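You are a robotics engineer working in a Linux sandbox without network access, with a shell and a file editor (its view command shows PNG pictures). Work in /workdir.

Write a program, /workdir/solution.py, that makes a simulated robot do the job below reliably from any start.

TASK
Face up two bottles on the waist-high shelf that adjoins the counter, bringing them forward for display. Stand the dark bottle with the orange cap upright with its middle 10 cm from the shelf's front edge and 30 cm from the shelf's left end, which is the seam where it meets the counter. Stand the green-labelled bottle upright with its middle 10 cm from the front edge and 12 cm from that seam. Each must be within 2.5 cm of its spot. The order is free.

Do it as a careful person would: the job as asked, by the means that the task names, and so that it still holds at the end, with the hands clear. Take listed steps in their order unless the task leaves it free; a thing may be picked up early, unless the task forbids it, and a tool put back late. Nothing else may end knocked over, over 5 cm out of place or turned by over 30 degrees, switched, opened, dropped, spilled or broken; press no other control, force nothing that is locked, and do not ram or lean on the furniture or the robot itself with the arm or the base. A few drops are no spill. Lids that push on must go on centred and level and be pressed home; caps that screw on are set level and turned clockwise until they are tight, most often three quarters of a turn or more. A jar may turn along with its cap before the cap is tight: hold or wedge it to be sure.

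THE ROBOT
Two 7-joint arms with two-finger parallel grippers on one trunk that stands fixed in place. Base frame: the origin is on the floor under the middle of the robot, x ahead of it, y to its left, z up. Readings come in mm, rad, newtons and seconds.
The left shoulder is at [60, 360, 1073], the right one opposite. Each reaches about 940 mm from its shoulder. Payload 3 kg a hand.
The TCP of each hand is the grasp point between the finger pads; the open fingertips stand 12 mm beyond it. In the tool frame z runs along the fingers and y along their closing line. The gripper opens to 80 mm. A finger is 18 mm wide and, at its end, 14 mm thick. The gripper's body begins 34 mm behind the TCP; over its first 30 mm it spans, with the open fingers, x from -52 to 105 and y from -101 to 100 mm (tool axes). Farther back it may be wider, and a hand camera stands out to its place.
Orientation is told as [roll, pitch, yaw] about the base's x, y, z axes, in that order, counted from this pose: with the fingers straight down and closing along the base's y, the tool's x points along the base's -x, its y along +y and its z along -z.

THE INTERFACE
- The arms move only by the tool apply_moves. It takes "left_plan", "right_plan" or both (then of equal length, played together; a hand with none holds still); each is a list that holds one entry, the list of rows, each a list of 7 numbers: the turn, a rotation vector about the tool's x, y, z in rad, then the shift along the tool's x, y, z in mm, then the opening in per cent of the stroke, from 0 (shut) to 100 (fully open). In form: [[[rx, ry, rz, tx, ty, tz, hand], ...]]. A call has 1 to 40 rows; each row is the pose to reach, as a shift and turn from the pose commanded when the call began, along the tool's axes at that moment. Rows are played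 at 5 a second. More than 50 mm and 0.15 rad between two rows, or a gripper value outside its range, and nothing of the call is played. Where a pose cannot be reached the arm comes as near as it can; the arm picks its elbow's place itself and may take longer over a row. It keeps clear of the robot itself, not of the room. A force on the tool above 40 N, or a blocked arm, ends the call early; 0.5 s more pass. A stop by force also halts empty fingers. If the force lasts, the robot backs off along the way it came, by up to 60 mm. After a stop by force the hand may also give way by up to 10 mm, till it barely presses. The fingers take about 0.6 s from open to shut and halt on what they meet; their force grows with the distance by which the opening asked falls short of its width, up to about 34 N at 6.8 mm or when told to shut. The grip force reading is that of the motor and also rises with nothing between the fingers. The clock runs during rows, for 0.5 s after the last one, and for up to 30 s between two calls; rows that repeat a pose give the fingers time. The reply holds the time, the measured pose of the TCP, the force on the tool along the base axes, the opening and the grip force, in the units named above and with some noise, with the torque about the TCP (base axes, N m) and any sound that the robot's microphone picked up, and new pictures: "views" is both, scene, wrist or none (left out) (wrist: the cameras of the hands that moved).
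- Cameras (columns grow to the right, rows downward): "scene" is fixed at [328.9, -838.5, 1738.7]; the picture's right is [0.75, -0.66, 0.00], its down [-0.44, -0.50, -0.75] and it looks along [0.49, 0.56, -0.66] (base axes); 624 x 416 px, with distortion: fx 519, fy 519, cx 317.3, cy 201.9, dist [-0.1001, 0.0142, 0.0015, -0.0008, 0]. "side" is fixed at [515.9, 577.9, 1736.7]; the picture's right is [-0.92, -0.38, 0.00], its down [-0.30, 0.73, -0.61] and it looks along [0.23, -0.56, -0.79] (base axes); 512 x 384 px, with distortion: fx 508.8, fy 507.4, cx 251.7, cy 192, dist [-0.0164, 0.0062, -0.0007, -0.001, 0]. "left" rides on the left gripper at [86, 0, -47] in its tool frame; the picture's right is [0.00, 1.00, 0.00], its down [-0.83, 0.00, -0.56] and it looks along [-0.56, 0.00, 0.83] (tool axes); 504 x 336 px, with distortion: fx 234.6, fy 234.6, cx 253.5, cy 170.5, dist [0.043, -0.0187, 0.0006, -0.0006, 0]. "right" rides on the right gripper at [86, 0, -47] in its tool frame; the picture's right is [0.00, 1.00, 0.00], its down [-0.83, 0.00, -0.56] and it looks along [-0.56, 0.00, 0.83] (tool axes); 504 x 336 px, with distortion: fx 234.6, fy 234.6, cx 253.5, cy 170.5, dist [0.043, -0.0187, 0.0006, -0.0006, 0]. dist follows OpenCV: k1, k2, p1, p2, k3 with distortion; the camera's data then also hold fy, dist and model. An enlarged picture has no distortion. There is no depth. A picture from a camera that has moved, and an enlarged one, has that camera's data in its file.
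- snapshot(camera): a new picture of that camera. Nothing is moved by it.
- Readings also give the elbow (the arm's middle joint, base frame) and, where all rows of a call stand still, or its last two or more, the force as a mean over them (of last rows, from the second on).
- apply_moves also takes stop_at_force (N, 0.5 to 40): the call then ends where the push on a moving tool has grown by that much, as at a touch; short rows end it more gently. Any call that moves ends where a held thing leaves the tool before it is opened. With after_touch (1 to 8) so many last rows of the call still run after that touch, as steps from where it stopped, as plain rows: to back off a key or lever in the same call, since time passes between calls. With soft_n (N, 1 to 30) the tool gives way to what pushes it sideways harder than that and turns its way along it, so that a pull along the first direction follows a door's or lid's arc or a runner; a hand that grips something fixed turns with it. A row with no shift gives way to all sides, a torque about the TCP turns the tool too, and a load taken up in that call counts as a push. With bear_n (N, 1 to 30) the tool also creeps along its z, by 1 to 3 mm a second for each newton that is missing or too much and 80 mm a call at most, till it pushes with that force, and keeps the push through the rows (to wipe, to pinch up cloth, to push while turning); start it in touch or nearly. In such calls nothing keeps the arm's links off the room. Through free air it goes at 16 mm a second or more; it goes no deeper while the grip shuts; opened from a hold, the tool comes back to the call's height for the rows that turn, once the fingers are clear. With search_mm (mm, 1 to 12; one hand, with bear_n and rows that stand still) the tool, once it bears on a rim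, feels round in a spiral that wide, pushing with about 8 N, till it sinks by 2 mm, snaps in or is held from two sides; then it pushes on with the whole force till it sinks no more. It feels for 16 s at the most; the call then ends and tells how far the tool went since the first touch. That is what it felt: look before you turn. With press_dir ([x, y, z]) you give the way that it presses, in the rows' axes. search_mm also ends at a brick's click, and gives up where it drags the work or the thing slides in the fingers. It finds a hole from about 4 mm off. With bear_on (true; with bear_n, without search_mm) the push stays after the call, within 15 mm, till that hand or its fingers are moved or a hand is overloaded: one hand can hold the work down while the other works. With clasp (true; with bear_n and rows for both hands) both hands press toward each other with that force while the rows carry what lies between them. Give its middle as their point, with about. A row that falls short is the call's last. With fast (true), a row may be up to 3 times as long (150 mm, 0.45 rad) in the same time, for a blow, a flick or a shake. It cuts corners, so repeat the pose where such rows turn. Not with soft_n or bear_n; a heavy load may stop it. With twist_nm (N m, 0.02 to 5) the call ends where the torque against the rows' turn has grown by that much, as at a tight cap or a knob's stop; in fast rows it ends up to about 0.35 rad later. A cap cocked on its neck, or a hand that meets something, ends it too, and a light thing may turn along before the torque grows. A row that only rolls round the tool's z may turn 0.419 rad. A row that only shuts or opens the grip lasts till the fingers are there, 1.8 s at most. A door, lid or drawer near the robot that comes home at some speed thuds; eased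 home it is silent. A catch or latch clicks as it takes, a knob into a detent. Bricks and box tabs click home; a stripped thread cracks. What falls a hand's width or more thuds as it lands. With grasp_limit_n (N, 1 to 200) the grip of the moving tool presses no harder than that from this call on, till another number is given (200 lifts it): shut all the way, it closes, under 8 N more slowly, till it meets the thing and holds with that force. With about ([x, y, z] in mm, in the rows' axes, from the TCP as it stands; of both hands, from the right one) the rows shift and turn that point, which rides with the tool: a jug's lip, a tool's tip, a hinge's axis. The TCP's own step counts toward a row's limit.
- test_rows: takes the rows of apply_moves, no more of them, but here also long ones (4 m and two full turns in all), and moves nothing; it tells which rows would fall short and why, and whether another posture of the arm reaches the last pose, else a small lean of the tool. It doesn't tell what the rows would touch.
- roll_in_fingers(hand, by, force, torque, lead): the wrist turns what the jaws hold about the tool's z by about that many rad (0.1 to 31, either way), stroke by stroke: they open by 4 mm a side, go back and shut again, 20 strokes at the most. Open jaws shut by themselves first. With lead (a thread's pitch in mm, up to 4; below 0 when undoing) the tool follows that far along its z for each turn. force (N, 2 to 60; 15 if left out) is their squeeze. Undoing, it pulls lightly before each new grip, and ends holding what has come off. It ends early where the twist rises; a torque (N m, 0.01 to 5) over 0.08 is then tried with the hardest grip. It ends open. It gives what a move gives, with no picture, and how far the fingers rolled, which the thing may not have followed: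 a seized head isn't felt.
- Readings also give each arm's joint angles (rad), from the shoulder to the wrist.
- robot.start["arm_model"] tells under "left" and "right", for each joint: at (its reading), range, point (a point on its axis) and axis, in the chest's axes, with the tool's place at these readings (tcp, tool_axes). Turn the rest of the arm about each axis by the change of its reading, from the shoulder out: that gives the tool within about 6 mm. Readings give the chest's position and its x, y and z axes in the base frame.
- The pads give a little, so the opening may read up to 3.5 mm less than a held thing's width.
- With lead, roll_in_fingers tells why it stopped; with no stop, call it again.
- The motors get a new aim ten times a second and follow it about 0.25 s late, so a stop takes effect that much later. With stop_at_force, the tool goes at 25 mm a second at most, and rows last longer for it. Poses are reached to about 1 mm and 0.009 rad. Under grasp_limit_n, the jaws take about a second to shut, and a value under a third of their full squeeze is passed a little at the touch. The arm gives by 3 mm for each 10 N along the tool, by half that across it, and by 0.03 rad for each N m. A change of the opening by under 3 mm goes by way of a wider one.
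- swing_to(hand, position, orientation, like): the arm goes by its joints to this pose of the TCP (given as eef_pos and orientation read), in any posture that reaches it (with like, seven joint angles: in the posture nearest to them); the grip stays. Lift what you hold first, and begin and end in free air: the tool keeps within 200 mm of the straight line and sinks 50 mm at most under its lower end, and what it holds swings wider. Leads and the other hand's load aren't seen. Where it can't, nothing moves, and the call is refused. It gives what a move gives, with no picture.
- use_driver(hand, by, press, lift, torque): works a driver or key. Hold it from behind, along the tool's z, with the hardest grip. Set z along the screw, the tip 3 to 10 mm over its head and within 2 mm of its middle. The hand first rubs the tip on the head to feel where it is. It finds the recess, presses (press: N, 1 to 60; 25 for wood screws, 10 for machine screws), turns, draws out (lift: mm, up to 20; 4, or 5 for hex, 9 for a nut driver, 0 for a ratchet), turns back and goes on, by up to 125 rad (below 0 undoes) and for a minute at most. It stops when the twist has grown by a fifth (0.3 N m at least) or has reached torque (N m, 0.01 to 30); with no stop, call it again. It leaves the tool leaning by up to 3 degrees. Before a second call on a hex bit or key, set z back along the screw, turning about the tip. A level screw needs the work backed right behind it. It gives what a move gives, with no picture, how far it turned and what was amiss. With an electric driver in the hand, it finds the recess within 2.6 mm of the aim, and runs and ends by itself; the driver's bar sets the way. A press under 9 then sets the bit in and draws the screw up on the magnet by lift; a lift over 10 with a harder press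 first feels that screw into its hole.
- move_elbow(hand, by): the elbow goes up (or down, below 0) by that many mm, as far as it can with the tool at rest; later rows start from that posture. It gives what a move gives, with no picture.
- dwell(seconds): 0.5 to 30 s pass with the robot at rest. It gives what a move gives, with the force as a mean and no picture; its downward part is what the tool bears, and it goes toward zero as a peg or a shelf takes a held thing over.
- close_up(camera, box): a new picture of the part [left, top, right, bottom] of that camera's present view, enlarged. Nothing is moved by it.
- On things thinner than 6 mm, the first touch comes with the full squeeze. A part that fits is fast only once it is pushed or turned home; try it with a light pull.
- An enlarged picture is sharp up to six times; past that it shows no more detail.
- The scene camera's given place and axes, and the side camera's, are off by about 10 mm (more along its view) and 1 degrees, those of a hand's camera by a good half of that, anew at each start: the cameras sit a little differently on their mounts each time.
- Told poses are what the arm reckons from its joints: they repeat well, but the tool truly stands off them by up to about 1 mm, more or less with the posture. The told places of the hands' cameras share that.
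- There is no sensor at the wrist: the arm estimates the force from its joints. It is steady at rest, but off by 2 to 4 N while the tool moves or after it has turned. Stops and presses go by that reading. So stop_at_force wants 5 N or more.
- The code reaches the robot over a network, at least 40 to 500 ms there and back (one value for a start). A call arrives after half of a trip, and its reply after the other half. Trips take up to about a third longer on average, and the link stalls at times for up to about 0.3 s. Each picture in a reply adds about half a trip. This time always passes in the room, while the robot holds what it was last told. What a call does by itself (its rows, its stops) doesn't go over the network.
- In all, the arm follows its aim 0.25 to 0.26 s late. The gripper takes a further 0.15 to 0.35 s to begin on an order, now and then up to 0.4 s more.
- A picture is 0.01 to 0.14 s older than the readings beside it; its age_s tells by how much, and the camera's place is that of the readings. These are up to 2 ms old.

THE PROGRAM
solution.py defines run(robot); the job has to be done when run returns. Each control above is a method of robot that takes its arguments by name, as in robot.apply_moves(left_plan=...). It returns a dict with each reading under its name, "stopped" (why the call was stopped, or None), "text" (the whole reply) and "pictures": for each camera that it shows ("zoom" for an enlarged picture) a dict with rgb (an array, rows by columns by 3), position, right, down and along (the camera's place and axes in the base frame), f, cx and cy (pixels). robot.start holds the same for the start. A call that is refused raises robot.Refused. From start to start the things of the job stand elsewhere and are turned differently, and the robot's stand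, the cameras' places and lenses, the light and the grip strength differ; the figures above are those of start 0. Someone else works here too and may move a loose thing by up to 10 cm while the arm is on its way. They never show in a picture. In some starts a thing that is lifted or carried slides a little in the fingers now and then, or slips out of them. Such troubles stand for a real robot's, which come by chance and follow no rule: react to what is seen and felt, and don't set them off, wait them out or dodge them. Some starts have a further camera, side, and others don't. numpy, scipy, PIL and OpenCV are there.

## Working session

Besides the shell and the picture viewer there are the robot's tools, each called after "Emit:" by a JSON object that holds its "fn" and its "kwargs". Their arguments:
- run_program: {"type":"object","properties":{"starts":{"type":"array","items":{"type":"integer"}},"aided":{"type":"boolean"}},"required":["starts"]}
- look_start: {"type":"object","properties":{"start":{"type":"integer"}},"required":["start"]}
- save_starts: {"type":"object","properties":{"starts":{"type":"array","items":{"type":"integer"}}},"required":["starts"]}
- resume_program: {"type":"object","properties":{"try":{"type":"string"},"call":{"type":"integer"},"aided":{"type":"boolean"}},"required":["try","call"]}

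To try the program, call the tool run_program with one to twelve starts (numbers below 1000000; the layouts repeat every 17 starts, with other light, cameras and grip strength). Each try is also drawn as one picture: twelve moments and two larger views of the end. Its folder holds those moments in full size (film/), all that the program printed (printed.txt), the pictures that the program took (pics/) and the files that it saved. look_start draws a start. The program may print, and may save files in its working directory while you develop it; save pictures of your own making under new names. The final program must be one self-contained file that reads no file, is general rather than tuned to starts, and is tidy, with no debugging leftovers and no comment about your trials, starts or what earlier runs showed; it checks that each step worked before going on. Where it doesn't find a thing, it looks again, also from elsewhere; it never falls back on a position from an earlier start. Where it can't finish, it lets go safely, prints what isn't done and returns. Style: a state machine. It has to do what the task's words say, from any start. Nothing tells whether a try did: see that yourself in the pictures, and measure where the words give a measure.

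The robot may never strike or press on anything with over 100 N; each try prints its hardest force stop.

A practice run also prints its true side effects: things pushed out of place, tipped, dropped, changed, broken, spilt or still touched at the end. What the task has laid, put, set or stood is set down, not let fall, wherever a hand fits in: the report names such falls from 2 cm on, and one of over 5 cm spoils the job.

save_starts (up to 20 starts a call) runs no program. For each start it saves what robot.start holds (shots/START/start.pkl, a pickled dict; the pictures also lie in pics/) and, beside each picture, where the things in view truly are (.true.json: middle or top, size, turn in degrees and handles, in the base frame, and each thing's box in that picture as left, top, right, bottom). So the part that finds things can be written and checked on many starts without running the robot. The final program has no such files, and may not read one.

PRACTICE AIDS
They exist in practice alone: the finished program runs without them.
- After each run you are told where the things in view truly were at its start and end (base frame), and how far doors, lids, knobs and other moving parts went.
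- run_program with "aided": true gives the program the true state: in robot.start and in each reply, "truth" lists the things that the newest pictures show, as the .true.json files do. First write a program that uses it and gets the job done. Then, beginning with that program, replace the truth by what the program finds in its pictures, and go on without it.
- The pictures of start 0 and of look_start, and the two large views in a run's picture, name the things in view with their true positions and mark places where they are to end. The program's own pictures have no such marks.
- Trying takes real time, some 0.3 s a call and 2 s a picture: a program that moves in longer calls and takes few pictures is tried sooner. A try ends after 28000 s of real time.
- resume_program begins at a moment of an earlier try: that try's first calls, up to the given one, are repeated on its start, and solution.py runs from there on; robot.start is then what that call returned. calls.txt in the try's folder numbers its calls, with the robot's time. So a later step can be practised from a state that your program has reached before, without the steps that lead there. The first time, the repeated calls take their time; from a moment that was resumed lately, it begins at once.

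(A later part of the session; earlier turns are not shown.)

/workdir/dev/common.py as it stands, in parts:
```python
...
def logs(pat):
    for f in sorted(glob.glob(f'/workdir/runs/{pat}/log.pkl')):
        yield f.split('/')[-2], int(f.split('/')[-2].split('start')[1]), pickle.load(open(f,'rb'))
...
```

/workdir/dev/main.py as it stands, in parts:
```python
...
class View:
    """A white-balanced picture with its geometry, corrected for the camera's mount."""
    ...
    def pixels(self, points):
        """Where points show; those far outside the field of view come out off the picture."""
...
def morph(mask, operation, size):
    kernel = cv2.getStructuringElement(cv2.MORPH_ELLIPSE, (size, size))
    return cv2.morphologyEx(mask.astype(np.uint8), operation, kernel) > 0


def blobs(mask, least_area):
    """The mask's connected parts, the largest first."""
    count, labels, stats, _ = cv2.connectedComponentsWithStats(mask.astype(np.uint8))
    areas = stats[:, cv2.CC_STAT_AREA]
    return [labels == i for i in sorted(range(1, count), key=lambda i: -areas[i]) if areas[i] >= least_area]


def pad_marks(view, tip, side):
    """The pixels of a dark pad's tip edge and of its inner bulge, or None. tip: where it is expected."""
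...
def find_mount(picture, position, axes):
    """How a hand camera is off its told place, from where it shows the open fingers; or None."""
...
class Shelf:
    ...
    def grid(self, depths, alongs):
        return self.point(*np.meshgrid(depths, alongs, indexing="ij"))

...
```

```bash
cd /workdir; cat dev/hook.py; cat dev/build.sh; cat dev/common.py; cat dev/ev2.py; ls runs; cat runs/006_start12/dbg.txt | head -60
```

```text
# ---- development hook
import pickle as _pk, builtins as _b, time as _t
_LOG=[]
def _dbg(*a): _b.print(*a,file=open('dbg.txt','a'))
np.set_printoptions(precision=1,suppress=True,linewidth=200)
class _R:
    def __init__(s,r): s._r=r; s.start=r.start; s.Refused=r.Refused; s.state=''; _LOG.append(('start',r.start))
    def __getattr__(s,n):
        f=getattr(s._r,n)
        def g(**k):
            if n=='apply_moves' and s.state in('grip','carry','set_down') and _PICS: k['views']='wrist'
            r=_tamper(s,f,n,k); _LOG.append((s.state+':'+n,r))
            if n=='apply_moves':
                h='left' if 'left_plan' in k else 'right'
                ex=[l for l in r['text'].split('\n') if not l.startswith(('left_','right_','time_s','chest','pictures')) and 'allow a turn' not in l]
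                _dbg('   ',r['time_s'],h[0],r[h+'_eef_pos'],'F',r[h+'_wrist_force'],'w',r[h+'_grip_width'],'elb',r[h+'_elbow'][2],*(['!!',ex] if ex else []))
            return r
        return g
_PICS=True
def _tamper(s,f,n,k): return f(**k)
def _wrap(name):
    f=getattr(Job,name)
    def g(self):
        self.robot.state=name; t=_t.process_time(); r=f(self); p=self.plan
        x=''
        if name=='find_shelf': x=self.shelf and (self.shelf.corner,round(float(np.degrees(self.shelf.yaw)),2))
        if name in('survey','approach'): x={k.name[:4]:v for k,v in self.bottles.items()},len(self.goods)
        if name in('choose','approach') and p: x=(x,p.kind.name[:4],p.hand,p.grip*[1,1,1,57.3,57.3],p.steepness,len(p.carry),'room %.1f spare %.1f'%(p.room,spare_reach(self.arms[p.hand].shoulder,p.grip)))
        _dbg(name.upper(),'->',r.name,x,'cpu %.1f'%(_t.process_time()-t)); return r
    setattr(Job,name,g)
for _s in State:
    if hasattr(Job,_s.name.lower()): _wrap(_s.name.lower())
_run=run
def run(robot):
    try: _run(_R(robot))
    finally: _pk.dump(_LOG,open('log.pkl','wb'))
#!/bin/bash
cd /workdir; cat dev/main.py dev/hook.py "$@" > solution.py; python3 -c "import ast;ast.parse(open('solution.py').read())"
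import pickle,json,glob,numpy as np,cv2
def load(i): return pickle.load(open(f'/workdir/shots/{i}/start.pkl','rb'))
def things(i):
    out={}
    for f in glob.glob(f'/workdir/shots/{i}/pics/*.true.json'):
        for x in json.load(open(f))['things']:
            out[(x['name'],tuple(x.get('centre',x.get('top'))))]=x
    return list(out.values())
def corner(i):
    t=[x for x in things(i%17) if x['name']=='left bay main shelf'][0]['top']
    return np.array([t[0]-150,t[1]+472,930.])
def ray(p,u,v):
    K=np.array([[p['f'],0,p['cx']],[0,p.get('fy',p['f']),p['cy']],[0,0,1]])
    x=cv2.undistortPoints(np.array([[[u,v]]],float),K,np.array(p.get('dist',[0]*5),float))[0,0]
    d=x[0]*np.array(p['right'])+x[1]*np.array(p['down'])+np.array(p['along'])
    return np.array(p['position'],float),d/np.linalg.norm(d)
def tri(rays):
    A=sum(np.eye(3)-np.outer(d,d) for o,d in rays); b=sum((np.eye(3)-np.outer(d,d))@o for o,d in rays)
    return np.linalg.solve(A,b)
def logs(pat):
    for f in sorted(glob.glob(f'/workdir/runs/{pat}/log.pkl')):
        yield f.split('/')[-2], int(f.split('/')[-2].split('start')[1]), pickle.load(open(f,'rb'))
def grid(ims,n,path='/workdir/pics/t.png'):
    ims=list(ims)
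    while len(ims)%n: ims.append(ims[0]*0)
    cv2.imwrite(path,np.vstack([np.hstack(ims[k:k+n]) for k in range(0,len(ims),n)]))
from common import *
import main as V, time,sys
from ev1 import pose
res={};sh={}
for d,i,L in logs('00[45]*'):
    M={};c=corner(i)
    for h in('left','right'):
        g=[m for m in(V.find_mount(r['pictures'][h],*pose(r,h)) for t,r in L if h in r['pictures'] and r[h+'_grip_width']>79) if m is not None]
        M[h]=np.median(g,0) if g else np.zeros(4)
    for t,r in L:
        if t not in('edge','survey','survey0','look120','look55','look3','home'): continue
        for h,p in r['pictures'].items():
            v=V.View(p,M[h])
            if t in('edge','survey','survey0','home') and h=='left':
                s=V.find_shelf(v); sh.setdefault(t,[]).append(np.r_[s.corner-c,s.yaw*57.3,s.point(100,300)-c-[100,-300,0]] if s else np.full(7,np.nan))
            B={}
            for k,nm in zip(V.PRODUCTS,('lutein bottle','spirulina bottle')):
                T=[x for x in r['truth'] if x['name']==nm]
                if not T: continue
                T=np.array(T[0]['centre'][:2]+[930])
                if t[:3] in('loo',) and abs(T[1]-r[h+'_eef_pos'][1])>40: nm+=' other'
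                f=V.find_bottle(v,k); B[k]=f
                res.setdefault((t,nm),[]).append(f-T if f is not None else np.full(3,np.nan))
            if t=='edge':
                g=V.find_goods(v,s,B); q=g-c; 
                print(d,[(int(z),q[q[:,2]==z][:,:2].min(0).round().tolist(),q[q[:,2]==z][:,:2].max(0).round().tolist()) for z in np.unique(q[:,2]) if z>65])
for k,v in list(res.items())+list(sh.items()): v=np.array(v); print(k,len(v),'miss',np.isnan(v[:,0]).sum(),'mean',np.nanmean(v,0),'sd',np.nanstd(v,0),'max',np.nanmax(abs(v),0))
002_start13
003_start0
004_start0
004_start1
004_start13
004_start5
005_start10
005_start2
005_start3
005_start4
005_start6
005_start7
005_start8
005_start9
006_start11
006_start12
006_start14
006_start15
006_start16
006_start30
    1.0 l [454.5, 268.5, 1188.1] F [0.1, 0.0, 0.1] w 80.0 elb 1390.2
    3.6 r [439.8, -420.2, 1190.0] F [0.7, 1.7, -1.4] w 80.0 elb 1371.0
PARK -> FIND_SHELF  cpu 0.0
    5.6 l [540.0, 139.6, 1149.7] F [-0.6, 1.7, 0.0] w 80.0 elb 1396.3
    7.6 l [592.1, 86.6, 1130.2] F [-1.4, 0.1, 1.0] w 80.0 elb 1393.9
    9.4 l [591.8, 196.8, 1145.3] F [0.2, -1.9, 0.7] w 80.0 elb 1399.1
    12.0 l [572.5, -13.2, 1144.9] F [-0.1, 1.6, 0.5] w 80.0 elb 1386.2
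    13.9 l [532.4, 116.7, 1170.0] F [1.9, -0.6, 0.3] w 80.0 elb 1396.2
    15.7 l [539.8, 19.6, 1150.2] F [-0.4, 2.3, 0.2] w 80.0 elb 1395.1
    17.6 l [591.8, 87.9, 1129.6] F [1.2, -0.9, 0.9] w 80.0 elb 1394.0
    19.4 l [590.8, 197.3, 1145.0] F [1.0, -1.6, 0.6] w 80.0 elb 1398.8
    21.9 l [571.1, -12.6, 1145.0] F [0.3, 1.5, 0.6] w 80.0 elb 1385.9
    23.9 l [531.3, 117.1, 1170.0] F [0.6, -1.2, 0.2] w 80.0 elb 1395.1
    26.1 l [539.4, 280.8, 1150.1] F [0.2, -1.7, 0.1] w 80.0 elb 1392.1
    29.0 l [593.4, 84.9, 1129.7] F [-0.3, -0.3, 1.1] w 80.0 elb 1393.9
    30.8 l [592.8, 195.6, 1144.8] F [0.5, -0.4, 0.1] w 80.0 elb 1398.0
    33.3 l [573.6, -15.0, 1145.0] F [1.2, 1.9, 0.1] w 80.0 elb 1384.9
    35.3 l [532.2, 114.7, 1170.5] F [1.2, -1.2, 0.0] w 80.0 elb 1396.0
    36.8 l [479.8, 79.9, 1179.7] F [1.0, -0.9, 0.8] w 80.0 elb 1389.9
    39.5 l [591.0, 86.9, 1129.7] F [-1.4, -0.1, 1.1] w 80.0 elb 1394.0
    41.2 l [590.9, 197.3, 1144.7] F [0.6, -1.1, -0.7] w 80.0 elb 1399.0
    43.8 l [570.8, -13.8, 1145.4] F [-0.5, 0.1, -0.3] w 80.0 elb 1386.1
    45.7 l [530.7, 116.0, 1170.2] F [-0.6, -0.8, 0.2] w 80.0 elb 1394.8
    47.5 l [569.4, 200.5, 1120.1] F [-0.2, -1.7, 0.0] w 80.0 elb 1398.1
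    49.6 l [593.3, 87.4, 1130.2] F [-0.2, 1.7, 0.3] w 80.0 elb 1393.9
    51.4 l [592.7, 196.8, 1145.2] F [0.9, -1.2, 0.0] w 80.0 elb 1397.8
    53.9 l [572.8, -13.2, 1145.4] F [0.3, 1.9, -0.1] w 80.0 elb 1385.9
    55.9 l [532.3, 117.0, 1169.6] F [0.6, -0.9, 0.0] w 80.0 elb 1396.0
    58.4 l [519.2, -100.9, 1149.8] F [-0.2, 1.2, 0.6] w 80.0 elb 1376.9
    61.1 l [590.5, 87.1, 1130.1] F [-0.1, -0.6, 1.1] w 80.0 elb 1394.2
    62.8 l [590.4, 196.6, 1144.9] F [-0.4, -1.6, 0.4] w 80.0 elb 1398.0
    65.4 l [569.6, -13.1, 1144.5] F [0.8, 2.1, 0.5] w 80.0 elb 1386.0
    67.3 l [530.0, 116.3, 1169.7] F [0.9, -0.9, 0.3] w 80.0 elb 1394.1
    70.2 l [519.1, 400.0, 1169.7] F [0.0, -1.4, -0.1] w 80.0 elb 1384.0
    73.9 l [593.3, 84.0, 1129.9] F [1.4, 1.4, 0.7] w 80.0 elb 1393.9
    75.6 l [592.0, 193.9, 1144.6] F [-0.2, -1.4, 0.6] w 80.0 elb 1397.9
    78.2 l [574.0, -16.4, 1144.6] F [1.1, 0.6, 0.5] w 80.0 elb 1384.9
    80.1 l [532.8, 113.1, 1169.9] F [1.0, -1.6, -0.8] w 80.0 elb 1394.9
FIND_SHELF -> FINISH None cpu 4.9
    83.1 l [439.2, 380.2, 1189.8] F [0.8, -0.9, -0.4] w 80.0 elb 1369.8
FINISH -> END  cpu 0.0
```

```bash
cd /workdir; sed -n 308,365p dev/main.py
```

```text
# Boxes round the hand, as the least and greatest x, y and z in the tool frame.
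HAND_BOXES = np.array([
    [[-10, -56, -12], [10, 56, 12]],        # fingertips
    [[-11, -66, -34], [11, 66, -12]],       # fingers
    [[-21, -102, -60], [21, 102, -34]],     # palm
    [[-31, -104, -126], [31, 104, -60]],    # body
    [[-52, -15, -100], [-20, 15, -58]],     # box on its back
    [[30, -15, -100], [80, 15, -60]],       # camera's stalk
    [[76, -15, -72], [106, 15, -40]],       # camera
    [[-45, -70, -150], [70, 70, -105]],     # flange
    [[-45, -60, -295], [45, 60, -150]],     # last joint
    [[30, -120, -255], [140, 120, -165]],   # wrist
], float)
HAND_CORNERS = np.array([corner for box in HAND_BOXES for corner in product(*box.T)])

LOOKOUTS = ((125.0, 40.0), (60.0, 36.0), (28.0, 20.0))  # stops to look: before the grip, above it
LIFT = 15.0
AMPLE_ROOM = 14.0


def make_pose(position, yaw, dip):
    return np.array([*position, yaw, dip], float)


def shifted(pose, back=0.0, up=0.0):
    return make_pose(pose[:3] - back * heading(pose[3]) + up * UP, *pose[3:])


def tool_axes(pose):
    """The tool's axes as columns, for one pose or many."""
    angles = np.stack([pose[..., 4] - np.pi / 2, pose[..., 3]], axis=-1)
    return Rotation.from_euler("yz", angles).as_matrix() @ FINGERS_DOWN


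def along_path(poses, step=15.0):
    legs = [np.linspace(a, b, int(np.linalg.norm((b - a)[:3]) / step) + 2) for a, b in zip(poses, poses[1:])]
    return np.concatenate(legs)


def spare_reach(shoulder, pose):
    """By how much the arm could stretch further at this pose."""
    fingers = tool_axes(pose)[:, 2]
    to_shoulder = shoulder - (pose[:3] - WRIST_BEHIND * fingers)
    aside = np.linalg.norm(np.cross(to_shoulder, fingers))
    return ARM_LENGTH - np.hypot(to_shoulder @ fingers, aside - WRIST_ASIDE)


@dataclass
class Plan:
    """How one hand takes one bottle by its cap and carries it to its spot."""
    kind: Product
    hand: str
    grip: np.ndarray    # the pose in which the fingers close
    steepness: float    # of the way in and out
    carry: list         # poses from above the grip to above the spot
    room: float         # the least gap to anything else on the way
    cost: float
```

```bash
cd /workdir/dev; cat > t1.py <<'E'
from common import *
import main as V
from scipy.spatial.transform import Rotation
def pose(r,h): return np.array(r[h+'_eef_pos']),Rotation.from_euler('xyz',r[h+'_orientation']).as_matrix()@V.FINGERS_DOWN
for d,i,L in logs('006_start12'):
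    ims=[]
    for t,r in L:
        if 'snapshot' in t and len(ims)<4:
            p=r['pictures']['left']; pos,ax=pose(r,'left')
            v=V.View(p); im=np.ascontiguousarray(p['rgb'][...,::-1])
            pts=np.array([[pos+ax@(m*[1,s,1]) for m in (V.PAD_TIP,V.PAD_BULGE)] for s in(-1,1)])
            for q in v.pixels(pts).reshape(-1,2): cv2.circle(im,tuple(map(int,q)),2,(0,0,255),-1)
            print([V.pad_marks(v,v.pixels(pad[0]),s) for pad,s in zip(pts,(-1,1))], v.pixels(pts), p['f'],p['cx'],p['cy'], ax.T@(p['position']-pos))
            ims.append(im)
    grid(ims,2)
E
python3 t1.py
```

```text
Traceback (most recent call last):
  File "/workdir/dev/t1.py", line 9, in <module>
    p=r['pictures']['left']; pos,ax=pose(r,'left')
                                    ~~~~^^^^^^^^^^
  File "/workdir/dev/t1.py", line 4, in pose
    def pose(r,h): return np.array(r[h+'_eef_pos']),Rotation.from_euler('xyz',r[h+'_orientation']).as_matrix()@V.FINGERS_DOWN
                                   ~^^^^^^^^^^^^^^
KeyError: 'left_eef_pos'
```

View /workdir/pics/t.png

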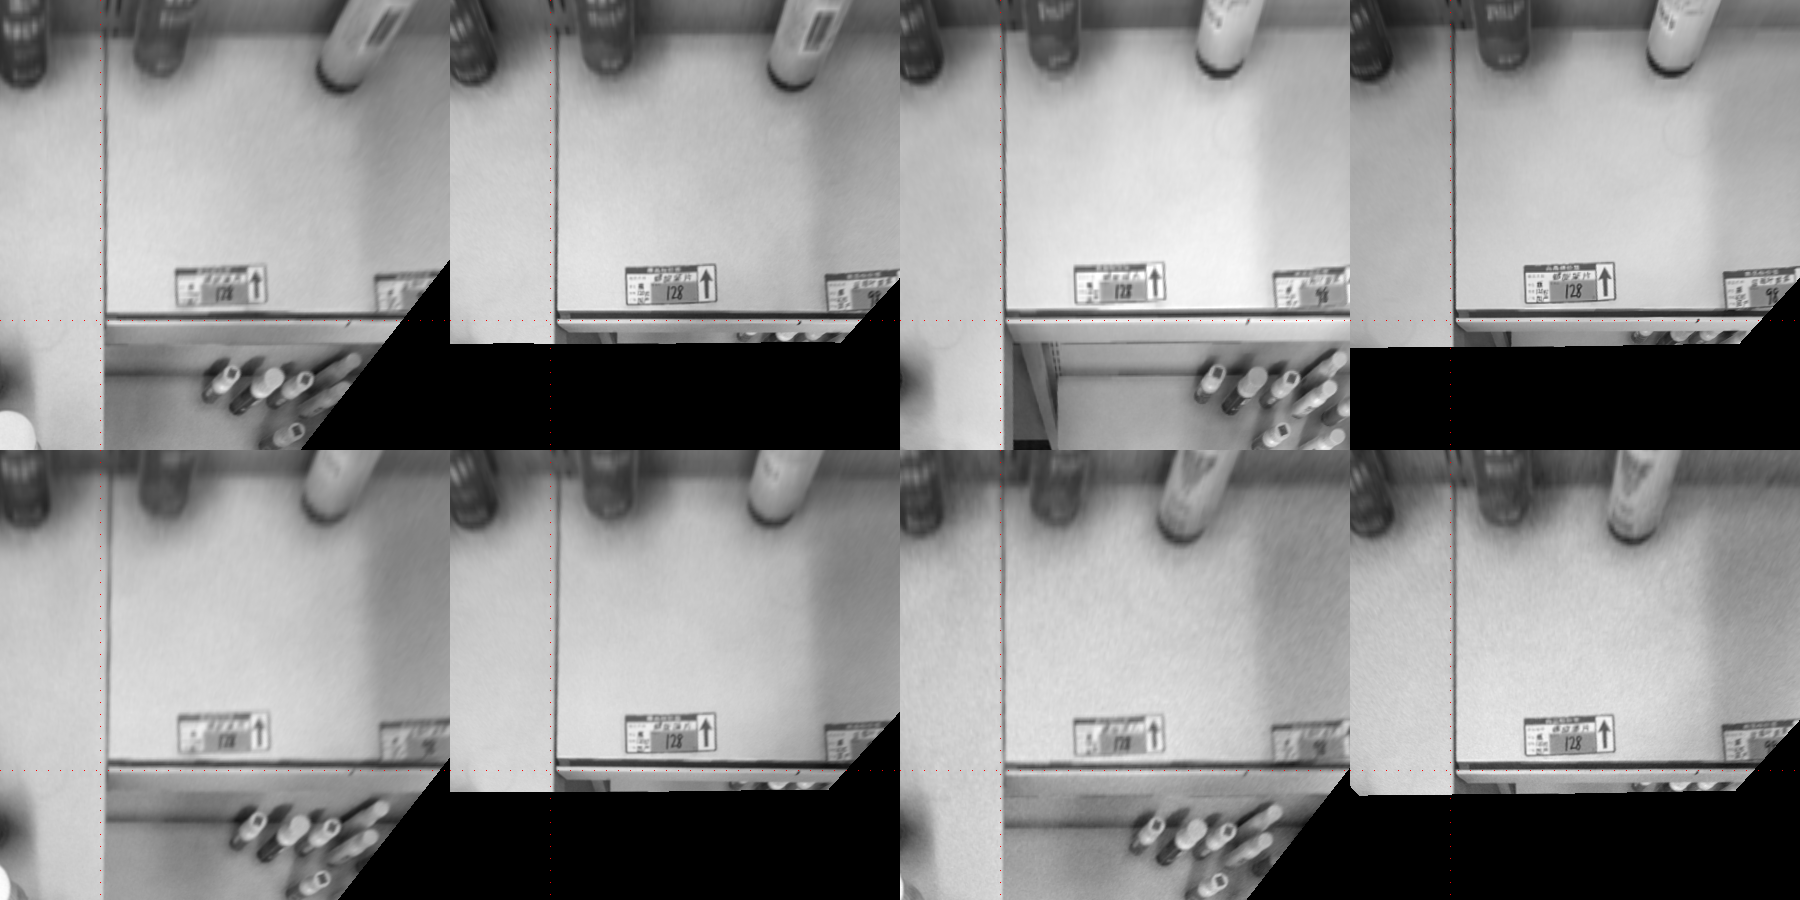

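```bash
cd /workdir/dev; cat >> common.py <<'E'
from scipy.spatial.transform import Rotation as _Rot
def hpose(r,h): return np.array(r[h+'_eef_pos']),_Rot.from_euler('xyz',r[h+'_orientation']).as_matrix()@np.diag([-1.,1,-1])
def pics(L):
    """(tag, hand, picture, last reply with readings)"""
    last=None
    for t,r in L:
        if 'left_eef_pos' in r: last=r
        for h,p in r.get('pictures',{}).items():
            if h in('left','right'): yield t,h,p,last
np.set_printoptions(precision=2,suppress=True,linewidth=200)
E
cat > t1.py <<'E'
from common import *
import main as V
for d,i,L in logs('006_start12'):
    ims=[]
    for t,h,p,r in pics(L):
        if 'snapshot' in t and len(ims)<4:
            pos,ax=hpose(r,'left')
            v=V.View(p); im=np.ascontiguousarray(p['rgb'][...,::-1])
            pts=np.array([[pos+ax@(m*[1,s,1]) for m in (V.PAD_TIP,V.PAD_BULGE)] for s in(-1,1)])
            for q in v.pixels(pts).reshape(-1,2): cv2.circle(im,tuple(map(int,q)),2,(0,0,255),-1)
            print([V.pad_marks(v,v.pixels(pad[0]),s) for pad,s in zip(pts,(-1,1))], v.pixels(pts).ravel(), p['f'],p['cx'],p['cy'], ax.T@(p['position']-pos))
            ims.append(im)
    grid(ims,2)
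E
python3 t1.py
```

```text
[None, None] [135.21 254.07 155.28 274.44 366.09 254.1  346.28 274.44] 234.6 253.5 170.5 [ 85.99   1.09 -47.22]
[None, None] [135.27 254.72 155.34 275.03 365.96 254.48 346.19 274.79] 234.6 253.5 170.5 [ 86.26   1.09 -47.14]
[None, None] [134.74 254.34 154.88 274.72 365.89 254.02 346.1  274.41] 234.6 253.5 170.5 [ 85.9    1.2  -47.18]
[None, None] [135.68 254.35 155.72 274.67 366.23 254.22 346.45 274.52] 234.6 253.5 170.5 [ 86.22   0.89 -47.23]
```

View /workdir/pics/t.png

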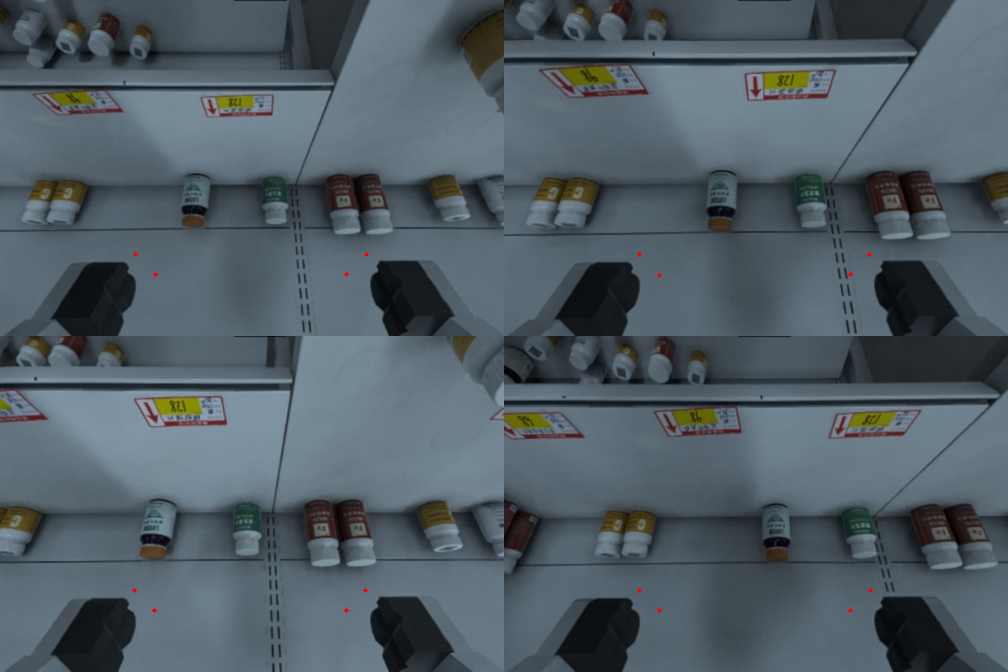

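```bash
cd /workdir/dev; cat > t1.py <<'E'
from common import *
import main as V
from main import *
def pm(view, tip, side):
    rows, columns = np.indices(view.grey.shape)
    window = (abs(columns - tip[0]) < 70) & (rows > tip[1] - 45)
    dark = morph(view.grey < 0.58 * np.percentile(view.grey[window], 70), cv2.MORPH_OPEN, 9)
    pads = blobs(dark & window, 500)
    if not pads: return None,window*0
    top = rows[pads[0]].min()
    pad = pads[0] & (rows < top + 35)
    edge = pad & (rows == top + 3)
    return (int(edge.sum()),int(pad.sum())),pad
ims=[]
for d,i,L in logs('00[456]*'):
    n=0
    for t,h,p,r in pics(L):
        if ('find_shelf:snapshot' in t or t=='edge') and n<1:
            n+=1
            pos,ax=hpose(r,h)
            v=V.View(p); im=np.ascontiguousarray((np.clip(v.rgb[...,::-1]*150,0,255)).astype(np.uint8))
            pts=np.array([[pos+ax@(m*[1,s,1]) for m in (V.PAD_TIP,V.PAD_BULGE)] for s in(-1,1)])
            o=[pm(v,v.pixels(pad[0]),s) for pad,s in zip(pts,(-1,1))]
            print(d,[x[0] for x in o],V.find_mount(p,pos,ax))
            for x in o: cv2.drawContours(im,cv2.findContours(x[1].astype(np.uint8),0,1)[0],-1,(0,0,255),1)
            ims.append(im[200:])
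grid(ims,3)
E
python3 t1.py
```

```text
005_start10 [(28, 1344), (29, 1329)] [ 1.88  4.76 -7.74 -0.01]
005_start2 [(29, 1300), (28, 1341)] [-3.05 -0.32 -7.35  0.  ]
005_start3 [(28, 1309), (27, 1213)] [  4.84  -1.93 -12.16   0.01]
005_start4 [(32, 1469), (32, 1445)] [ 0.07 -2.06 -0.61  0.  ]
005_start6 [(32, 1504), (28, 1269)] [ 8.79 -1.59 -3.75  0.01]
005_start7 [(32, 1493), (32, 1538)] [-3.5   4.45  1.7  -0.01]
005_start8 [(32, 1440), (33, 1509)] [-2.23 -7.19 -0.08  0.01]
005_start9 [(32, 1429), (31, 1435)] [-1.91 -6.01 -0.41  0.01]
006_start11 [(30, 1378), (31, 1437)] [-2.7   7.02 -6.08 -0.01]
006_start12 [(42, 1961), (42, 1947)] None
006_start14 [(30, 1353), (30, 1376)] [-1.17  0.51 -5.32 -0.  ]
006_start15 [(31, 1496), (30, 1378)] [ 5.07  6.08 -3.25  0.01]
006_start16 [(36, 1680), (35, 1617)] [1.01 3.45 7.21 0.  ]
006_start30 [(34, 1526), (33, 1521)] [  1.52 -10.8    1.33  -0.01]
```

View /workdir/pics/t.png

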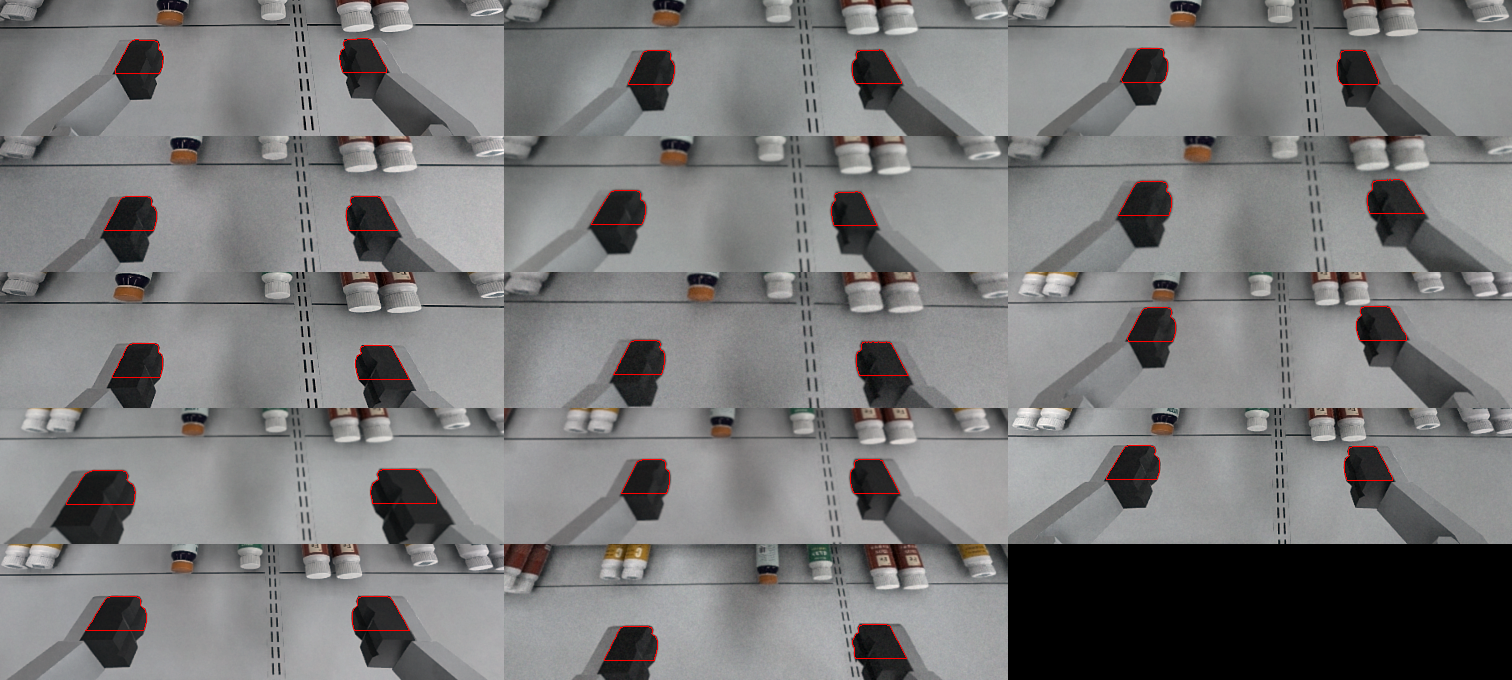

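```bash
cd /workdir; cat runs/006_start11/dbg.txt | cut -c1-220; echo; cat runs/006_start15/dbg.txt | cut -c1-220
```

```text
    1.0 l [540.5, 244.7, 1233.5] F [-0.2, 1.2, 1.0] w 80.0 elb 1399.0
    3.8 r [440.4, -420.4, 1189.9] F [2.4, 0.3, 1.2] w 80.0 elb 1369.9
PARK -> FIND_SHELF  cpu 0.0
    5.8 l [539.6, 140.3, 1149.9] F [-1.9, 0.8, 0.5] w 80.0 elb 1396.8
    8.3 l [610.0, 36.4, 1130.5] F [-2.0, 2.3, -1.5] w 80.0 elb 1385.1
FIND_SHELF -> SURVEY (array([660.2, 186.2, 930. ]), 0.2) cpu 1.2
    10.0 l [610.2, 36.5, 1130.5] F [-2.5, 1.6, -1.3] w 80.0 elb 1385.1
SURVEY -> CHOOSE ({'dark': array([921.5, -65.6, 930. ]), 'gree': array([924. , 136.9, 930. ])}, 118) cpu 0.1
CHOOSE -> APPROACH ('', 'dark', 'right', array([ 919.6,  -65.9, 1025.5,   10.2,   46. ]), 1.0, 2, 'room 14.0 spare 14.2') cpu 1.2
    14.9 l [439.6, 380.5, 1189.9] F [-1.4, 0.5, 0.0] w 80.0 elb 1370.0
    18.1 r [610.9, -113.3, 1130.5] F [2.3, 1.3, 0.9] w 80.0 elb 1394.0
    20.9 r [796.1, -87.9, 1065.5] F [2.5, 0.9, 0.9] w 80.0 elb 1313.2
    22.9 r [863.7, -77.8, 1060.9] F [0.9, 0.8, 2.0] w 80.0 elb 1256.2
    24.7 r [896.4, -68.5, 1046.0] F [3.2, 0.3, 0.6] w 80.0 elb 1214.1
    27.3 r [924.9, -67.3, 1026.3] F [-1.2, 2.4, 1.5] w 80.0 elb 1159.1
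APPROACH -> GRIP (({'dark': array([926.8, -67.3, 930. ]), 'gree': array([920., 134., 930.])}, 118), 'dark', 'right', array([ 924.8,  -67.5, 1025.5,    5.2,   42. ]), 1.0, 2, 'room 14.0 spare 14.5') cpu 0.5
    29.2 r [924.7, -67.2, 1025.8] F [-0.9, 1.5, 1.2] w 40.0 elb 1159.1
GRIP -> CARRY  cpu 0.0
    30.4 r [924.8, -67.0, 1040.7] F [-1.4, 2.2, -0.6] w 40.0 elb 1164.1
    34.9 r [759.8, -113.2, 1040.5] F [-1.0, 3.0, -0.4] w 40.0 elb 1330.2
CARRY -> SET_DOWN  cpu 0.0
    37.7 r [759.5, -113.2, 1025.9] F [1.1, -1.0, 3.4] w 40.0 elb 1325.0
SET_DOWN -> RELEASE  cpu 0.0
    39.3 r [759.0, -113.2, 1024.4] F [0.6, -0.8, 1.3] w 80.0 elb 1324.0
RELEASE -> WITHDRAW  cpu 0.0
    40.9 r [731.4, -115.3, 1061.3] F [0.9, 0.3, 1.2] w 80.0 elb 1350.1
    42.7 r [611.3, -116.3, 1130.4] F [-0.1, -0.3, -0.6] w 80.0 elb 1394.0
WITHDRAW -> SURVEY  cpu 0.0
    45.9 r [439.9, -420.5, 1189.5] F [0.1, -2.0, -0.4] w 80.0 elb 1362.9
    49.3 l [610.5, 36.4, 1129.9] F [-2.1, -2.7, -1.0] w 80.0 elb 1384.9
SURVEY -> CHOOSE ({'dark': array([ 759.6, -112.9,  930. ]), 'gree': array([924.8, 137. , 930. ])}, 110) cpu 0.1
CHOOSE -> APPROACH ('', 'gree', 'left', array([ 922.8,  136.8, 1014. ,    5.2,   46. ]), 1.0, 2, 'room 12.3 spare 27.3') cpu 0.9
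    53.2 l [797.9, 125.7, 1054.1] F [-2.7, 0.0, -0.9] w 80.0 elb 1314.9
    55.2 l [861.4, 130.5, 1050.0] F [-1.2, 1.7, 0.7] w 80.0 elb 1266.8
    57.1 l [893.2, 131.9, 1033.7] F [-1.9, 0.2, 0.8] w 80.0 elb 1230.1
    59.7 l [920.6, 134.8, 1013.6] F [0.6, 0.1, -2.0] w 80.0 elb 1187.1
APPROACH -> GRIP (({'dark': array([ 759.6, -112.9,  930. ]), 'gree': array([923. , 134.8, 930. ])}, 110), 'gree', 'left', array([ 921. ,  134.7, 1014. ,    5.2,   46. ]), 1.0, 2, 'room 14.0 spare 28.4') cpu 0.5
    61.5 l [920.5, 134.8, 1013.6] F [-0.6, 0.6, -2.6] w 40.0 elb 1187.1
GRIP -> CARRY  cpu 0.0
    62.8 l [920.7, 135.1, 1028.6] F [1.5, -0.8, -2.6] w 40.0 elb 1191.0
    66.1 l [803.0, 85.5, 1028.6] F [0.9, -0.3, -2.2] w 0.0 elb 1293.9 !! ['stopped in row 14 (left hand): the held thing left the tool; the commanded pose is now the measured one']
CARRY -> RELEASE  cpu 0.0
    68.1 l [803.3, 86.0, 1028.0] F [1.8, -1.1, -3.2] w 80.0 elb 1293.9
RELEASE -> WITHDRAW  cpu 0.0
    69.5 l [775.7, 83.3, 1049.7] F [1.2, -0.6, -1.1] w 80.0 elb 1316.9
    71.7 l [610.8, 83.1, 1129.0] F [-0.4, 0.5, -0.9] w 80.0 elb 1391.2
WITHDRAW -> SURVEY  cpu 0.0
    72.9 l [610.4, 36.5, 1129.7] F [0.0, -0.6, -1.1] w 80.0 elb 1384.0
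SURVEY -> CHOOSE ({'dark': array([ 758.6, -112.6,  930. ]), 'gree': array([871.2, 105.1, 930. ])}, 116) cpu 0.1
CHOOSE -> APPROACH ('', 'gree', 'left', array([ 869.3,  105.5, 1014. ,   -9.8,   46. ]), 1.0, 2, 'room 14.0 spare 75.3') cpu 0.0
    75.5 l [746.6, 127.2, 1053.1] F [0.6, -0.8, -2.1] w 80.0 elb 1342.1
    77.5 l [810.7, 115.5, 1049.4] F [0.5, 1.3, -2.6] w 80.0 elb 1303.1
    79.3 l [841.1, 109.3, 1033.3] F [-1.1, -0.4, -1.8] w 80.0 elb 1272.9
    81.9 l [868.5, 104.5, 1013.8] F [0.7, 0.2, -1.8] w 80.0 elb 1240.9
APPROACH -> GRIP (({'dark': array([ 758.6, -112.6,  930. ]), 'gree': array([870. , 103.5, 930. ])}, 116), 'gree', 'left', array([ 868. ,  103.9, 1014. ,   -9.8,   46. ]), 1.0, 2, 'room 14.0 spare 76.0') cpu 0.2
    84.0 l [868.5, 104.5, 1013.6] F [-1.0, -0.2, 0.2] w 40.0 elb 1241.1
GRIP -> CARRY  cpu 0.0
    85.3 l [868.6, 104.9, 1028.1] F [-1.4, -0.1, -1.2] w 40.0 elb 1246.0
    88.5 l [758.8, 67.1, 1028.6] F [-0.2, 0.1, -1.5] w 40.0 elb 1317.0
CARRY -> SET_DOWN  cpu 0.0
    91.3 l [758.6, 67.4, 1013.6] F [0.2, 1.3, 2.6] w 40.0 elb 1312.9
SET_DOWN -> RELEASE  cpu 0.0
    92.8 l [758.6, 67.4, 1012.7] F [0.4, 2.4, 1.0] w 80.0 elb 1312.2
RELEASE -> WITHDRAW  cpu 0.0
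    94.4 l [731.2, 72.2, 1049.5] F [1.2, -0.3, -0.6] w 80.0 elb 1338.8
    96.2 l [609.9, 71.1, 1129.5] F [2.1, -0.9, 2.1] w 80.0 elb 1389.9
WITHDRAW -> SURVEY  cpu 0.0
    97.3 l [611.0, 36.2, 1129.1] F [2.4, 0.5, 1.2] w 80.0 elb 1385.0
SURVEY -> CHOOSE ({'dark': array([ 758.5, -112. ,  930. ]), 'gree': array([762. ,  68.1, 930. ])}, 118) cpu 0.1
CHOOSE -> FINISH ('', 'gree', 'left', array([ 868. ,  103.9, 1014. ,   -9.8,   46. ]), 1.0, 2, 'room 14.0 spare 76.0') cpu 0.0
    100.9 l [439.1, 379.9, 1188.7] F [0.0, 0.4, 3.2] w 80.0 elb 1369.1
FINISH -> END  cpu 0.0

    1.0 l [493.2, 222.4, 1197.7] F [-0.2, -0.3, 0.4] w 80.1 elb 1398.1
    3.6 r [439.3, -420.5, 1190.3] F [0.3, 0.5, -1.2] w 80.1 elb 1369.1
PARK -> FIND_SHELF  cpu 0.0
    5.7 l [539.8, 140.0, 1150.3] F [0.0, -1.5, 0.7] w 80.1 elb 1397.0
    8.1 l [610.9, 35.5, 1130.2] F [-0.9, -0.8, -0.1] w 80.1 elb 1384.1
FIND_SHELF -> SURVEY (array([660.5, 185.4, 930. ]), 0.04) cpu 1.1
    9.9 l [610.9, 35.6, 1130.1] F [0.1, -0.4, -0.3] w 80.1 elb 1384.1
SURVEY -> CHOOSE ({'dark': array([915.3, -56.7, 930. ]), 'gree': array([922.3, 135.1, 930. ])}, 120) cpu 0.1
CHOOSE -> APPROACH ('', 'dark', 'right', array([ 913.4,  -57. , 1025.5,   10. ,   46. ]), 1.0, 2, 'room 14.0 spare 16.9') cpu 0.9
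    14.4 l [440.1, 380.5, 1190.3] F [1.2, 0.6, 1.0] w 80.1 elb 1371.0
    17.6 r [610.8, -115.1, 1129.6] F [0.4, -0.4, -3.5] w 80.1 elb 1394.0
    20.6 r [790.0, -79.1, 1065.2] F [0.8, -1.5, -3.4] w 80.1 elb 1314.0
    22.7 r [855.3, -68.7, 1061.3] F [0.6, -1.3, -3.8] w 80.1 elb 1260.9
    24.6 r [889.3, -63.8, 1044.2] F [0.8, -1.2, -4.8] w 80.1 elb 1216.0
    27.2 r [916.5, -59.4, 1025.1] F [0.2, 0.1, 1.7] w 80.1 elb 1163.0
APPROACH -> GRIP (({'dark': array([919.3, -58.3, 930. ]), 'gree': array([917. , 132.8, 930. ])}, 120), 'dark', 'right', array([ 917.3,  -58.6, 1025.5,   10. ,   46. ]), 1.0, 2, 'room 14.0 spare 13.8') cpu 0.4
    28.9 r [917.2, -59.2, 1025.0] F [0.1, -0.3, 2.3] w 39.8 elb 1162.0
GRIP -> CARRY  cpu 0.0
    30.1 r [917.3, -59.2, 1040.5] F [-0.4, -0.3, -0.9] w 39.8 elb 1166.0
    34.4 r [758.6, -115.4, 1039.8] F [0.6, 0.1, -0.1] w 39.8 elb 1332.0
CARRY -> SET_DOWN  cpu 0.0
    37.3 r [758.2, -114.9, 1025.1] F [0.4, -0.5, 2.3] w 39.8 elb 1327.0
SET_DOWN -> RELEASE  cpu 0.0
    39.0 r [758.1, -114.9, 1024.1] F [-0.2, -0.3, 0.9] w 79.8 elb 1327.0
RELEASE -> WITHDRAW  cpu 0.0
    40.6 r [730.7, -120.0, 1061.2] F [-0.2, -0.8, 0.2] w 79.8 elb 1351.9
    42.5 r [609.7, -120.0, 1129.7] F [-0.3, -0.3, 1.2] w 79.8 elb 1394.9
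WITHDRAW -> SURVEY  cpu 0.0
    45.7 r [440.0, -420.5, 1190.0] F [0.3, 1.3, 3.5] w 79.8 elb 1369.0
    49.1 l [610.7, 34.9, 1130.4] F [-1.4, -1.9, -0.2] w 80.1 elb 1384.1
SURVEY -> CHOOSE ({'dark': array([ 760.7, -113.8,  930. ]), 'gree': array([922.1, 135.3, 930. ])}, 118) cpu 0.1
CHOOSE -> APPROACH ('', 'gree', 'left', array([ 920.1,  135. , 1014. ,   10. ,   42. ]), 1.0, 2, 'room 14.0 spare 32.1') cpu 0.9
    52.9 l [797.4, 113.4, 1053.3] F [-0.3, -1.4, -0.8] w 80.1 elb 1311.1
    55.5 l [863.4, 125.6, 1049.6] F [-0.6, -1.3, -1.2] w 80.1 elb 1263.3
    57.7 l [894.2, 130.6, 1033.5] F [-0.7, -0.6, -0.9] w 80.1 elb 1227.9
    60.6 l [921.3, 135.5, 1014.3] F [-1.8, 0.5, 3.5] w 80.1 elb 1186.1
APPROACH -> GRIP (({'dark': array([ 760.7, -113.8,  930. ]), 'gree': array([923.3, 136. , 930. ])}, 118), 'gree', 'left', array([ 921.3,  135.6, 1014. ,   10. ,   42. ]), 1.0, 2, 'room 13.0 spare 31.2') cpu 1.5
    62.2 l [921.3, 135.6, 1014.1] F [-0.2, -0.2, 2.5] w 40.3 elb 1186.1
GRIP -> CARRY  cpu 0.0
    63.5 l [921.4, 135.5, 1029.0] F [1.4, -1.2, -2.6] w 40.3 elb 1191.0
    67.9 l [758.4, 65.7, 1031.0] F [1.4, 1.7, 5.4] w 39.2 elb 1316.2
CARRY -> SET_DOWN  cpu 0.0
    69.8 l [758.4, 65.5, 1030.8] F [0.5, -0.4, 1.0] w 39.2 elb 1316.2 !! ["stopped in row 6 (left hand): the force on the tool changed by as much as was asked; the commanded pose now lies on the row's line, as far along 
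SET_DOWN -> RELEASE  cpu 0.0
    71.4 l [758.4, 64.9, 1030.8] F [-1.3, -0.2, -1.1] w 80.1 elb 1316.2
RELEASE -> WITHDRAW  cpu 0.0
    72.8 l [731.3, 59.9, 1049.5] F [0.5, -1.3, -2.4] w 80.1 elb 1334.9
    74.7 l [611.1, 60.7, 1129.7] F [1.4, -0.4, -2.4] w 80.1 elb 1388.0
WITHDRAW -> SURVEY  cpu 0.0
    75.7 l [610.6, 35.3, 1129.8] F [0.4, -0.6, -0.5] w 80.1 elb 1384.2
SURVEY -> CHOOSE ({'dark': array([ 760.6, -113.9,  930. ]), 'gree': array([772.7,  70.1, 930. ])}, 122) cpu 0.1
CHOOSE -> FINISH ('', 'gree', 'left', array([ 921.3,  135.6, 1014. ,   10. ,   42. ]), 1.0, 2, 'room 13.0 spare 31.2') cpu 0.0
    79.4 l [440.9, 380.7, 1190.3] F [0.9, -0.3, 1.2] w 80.1 elb 1370.9
FINISH -> END  cpu 0.0
```

```bash
cd /workdir/dev; cat > show.py <<'E'
from common import *
import sys
pat=sys.argv[1]; keys=sys.argv[2].split(','); n=int(sys.argv[3]) if len(sys.argv)>3 else 5
sc=float(sys.argv[4]) if len(sys.argv)>4 else 0.7
lo,hi=(int(sys.argv[5]),int(sys.argv[6])) if len(sys.argv)>5 else (0,999)
ims=[]
for d,i,L in logs(pat):
    for t,h,p,r in pics(L):
        if any(t.startswith(k) for k in keys):
            a=np.float32(p['rgb']); a=np.clip(a/np.median(a.reshape(-1,3),0)*160,0,255).astype(np.uint8)
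            im=cv2.resize(np.ascontiguousarray(a[::-1,::-1,::-1]),None,fx=sc,fy=sc,interpolation=cv2.INTER_AREA)
            cv2.putText(im,f"{i} {t.split(':')[0]} {r['time_s']}",(3,14),0,0.5,(0,0,255),1); ims.append(im)
print(len(ims)); grid(ims[lo:hi],n)
E
python3 show.py '006_start1[15]' grip,carry,set_down 4 0.8
```

```text
19
```

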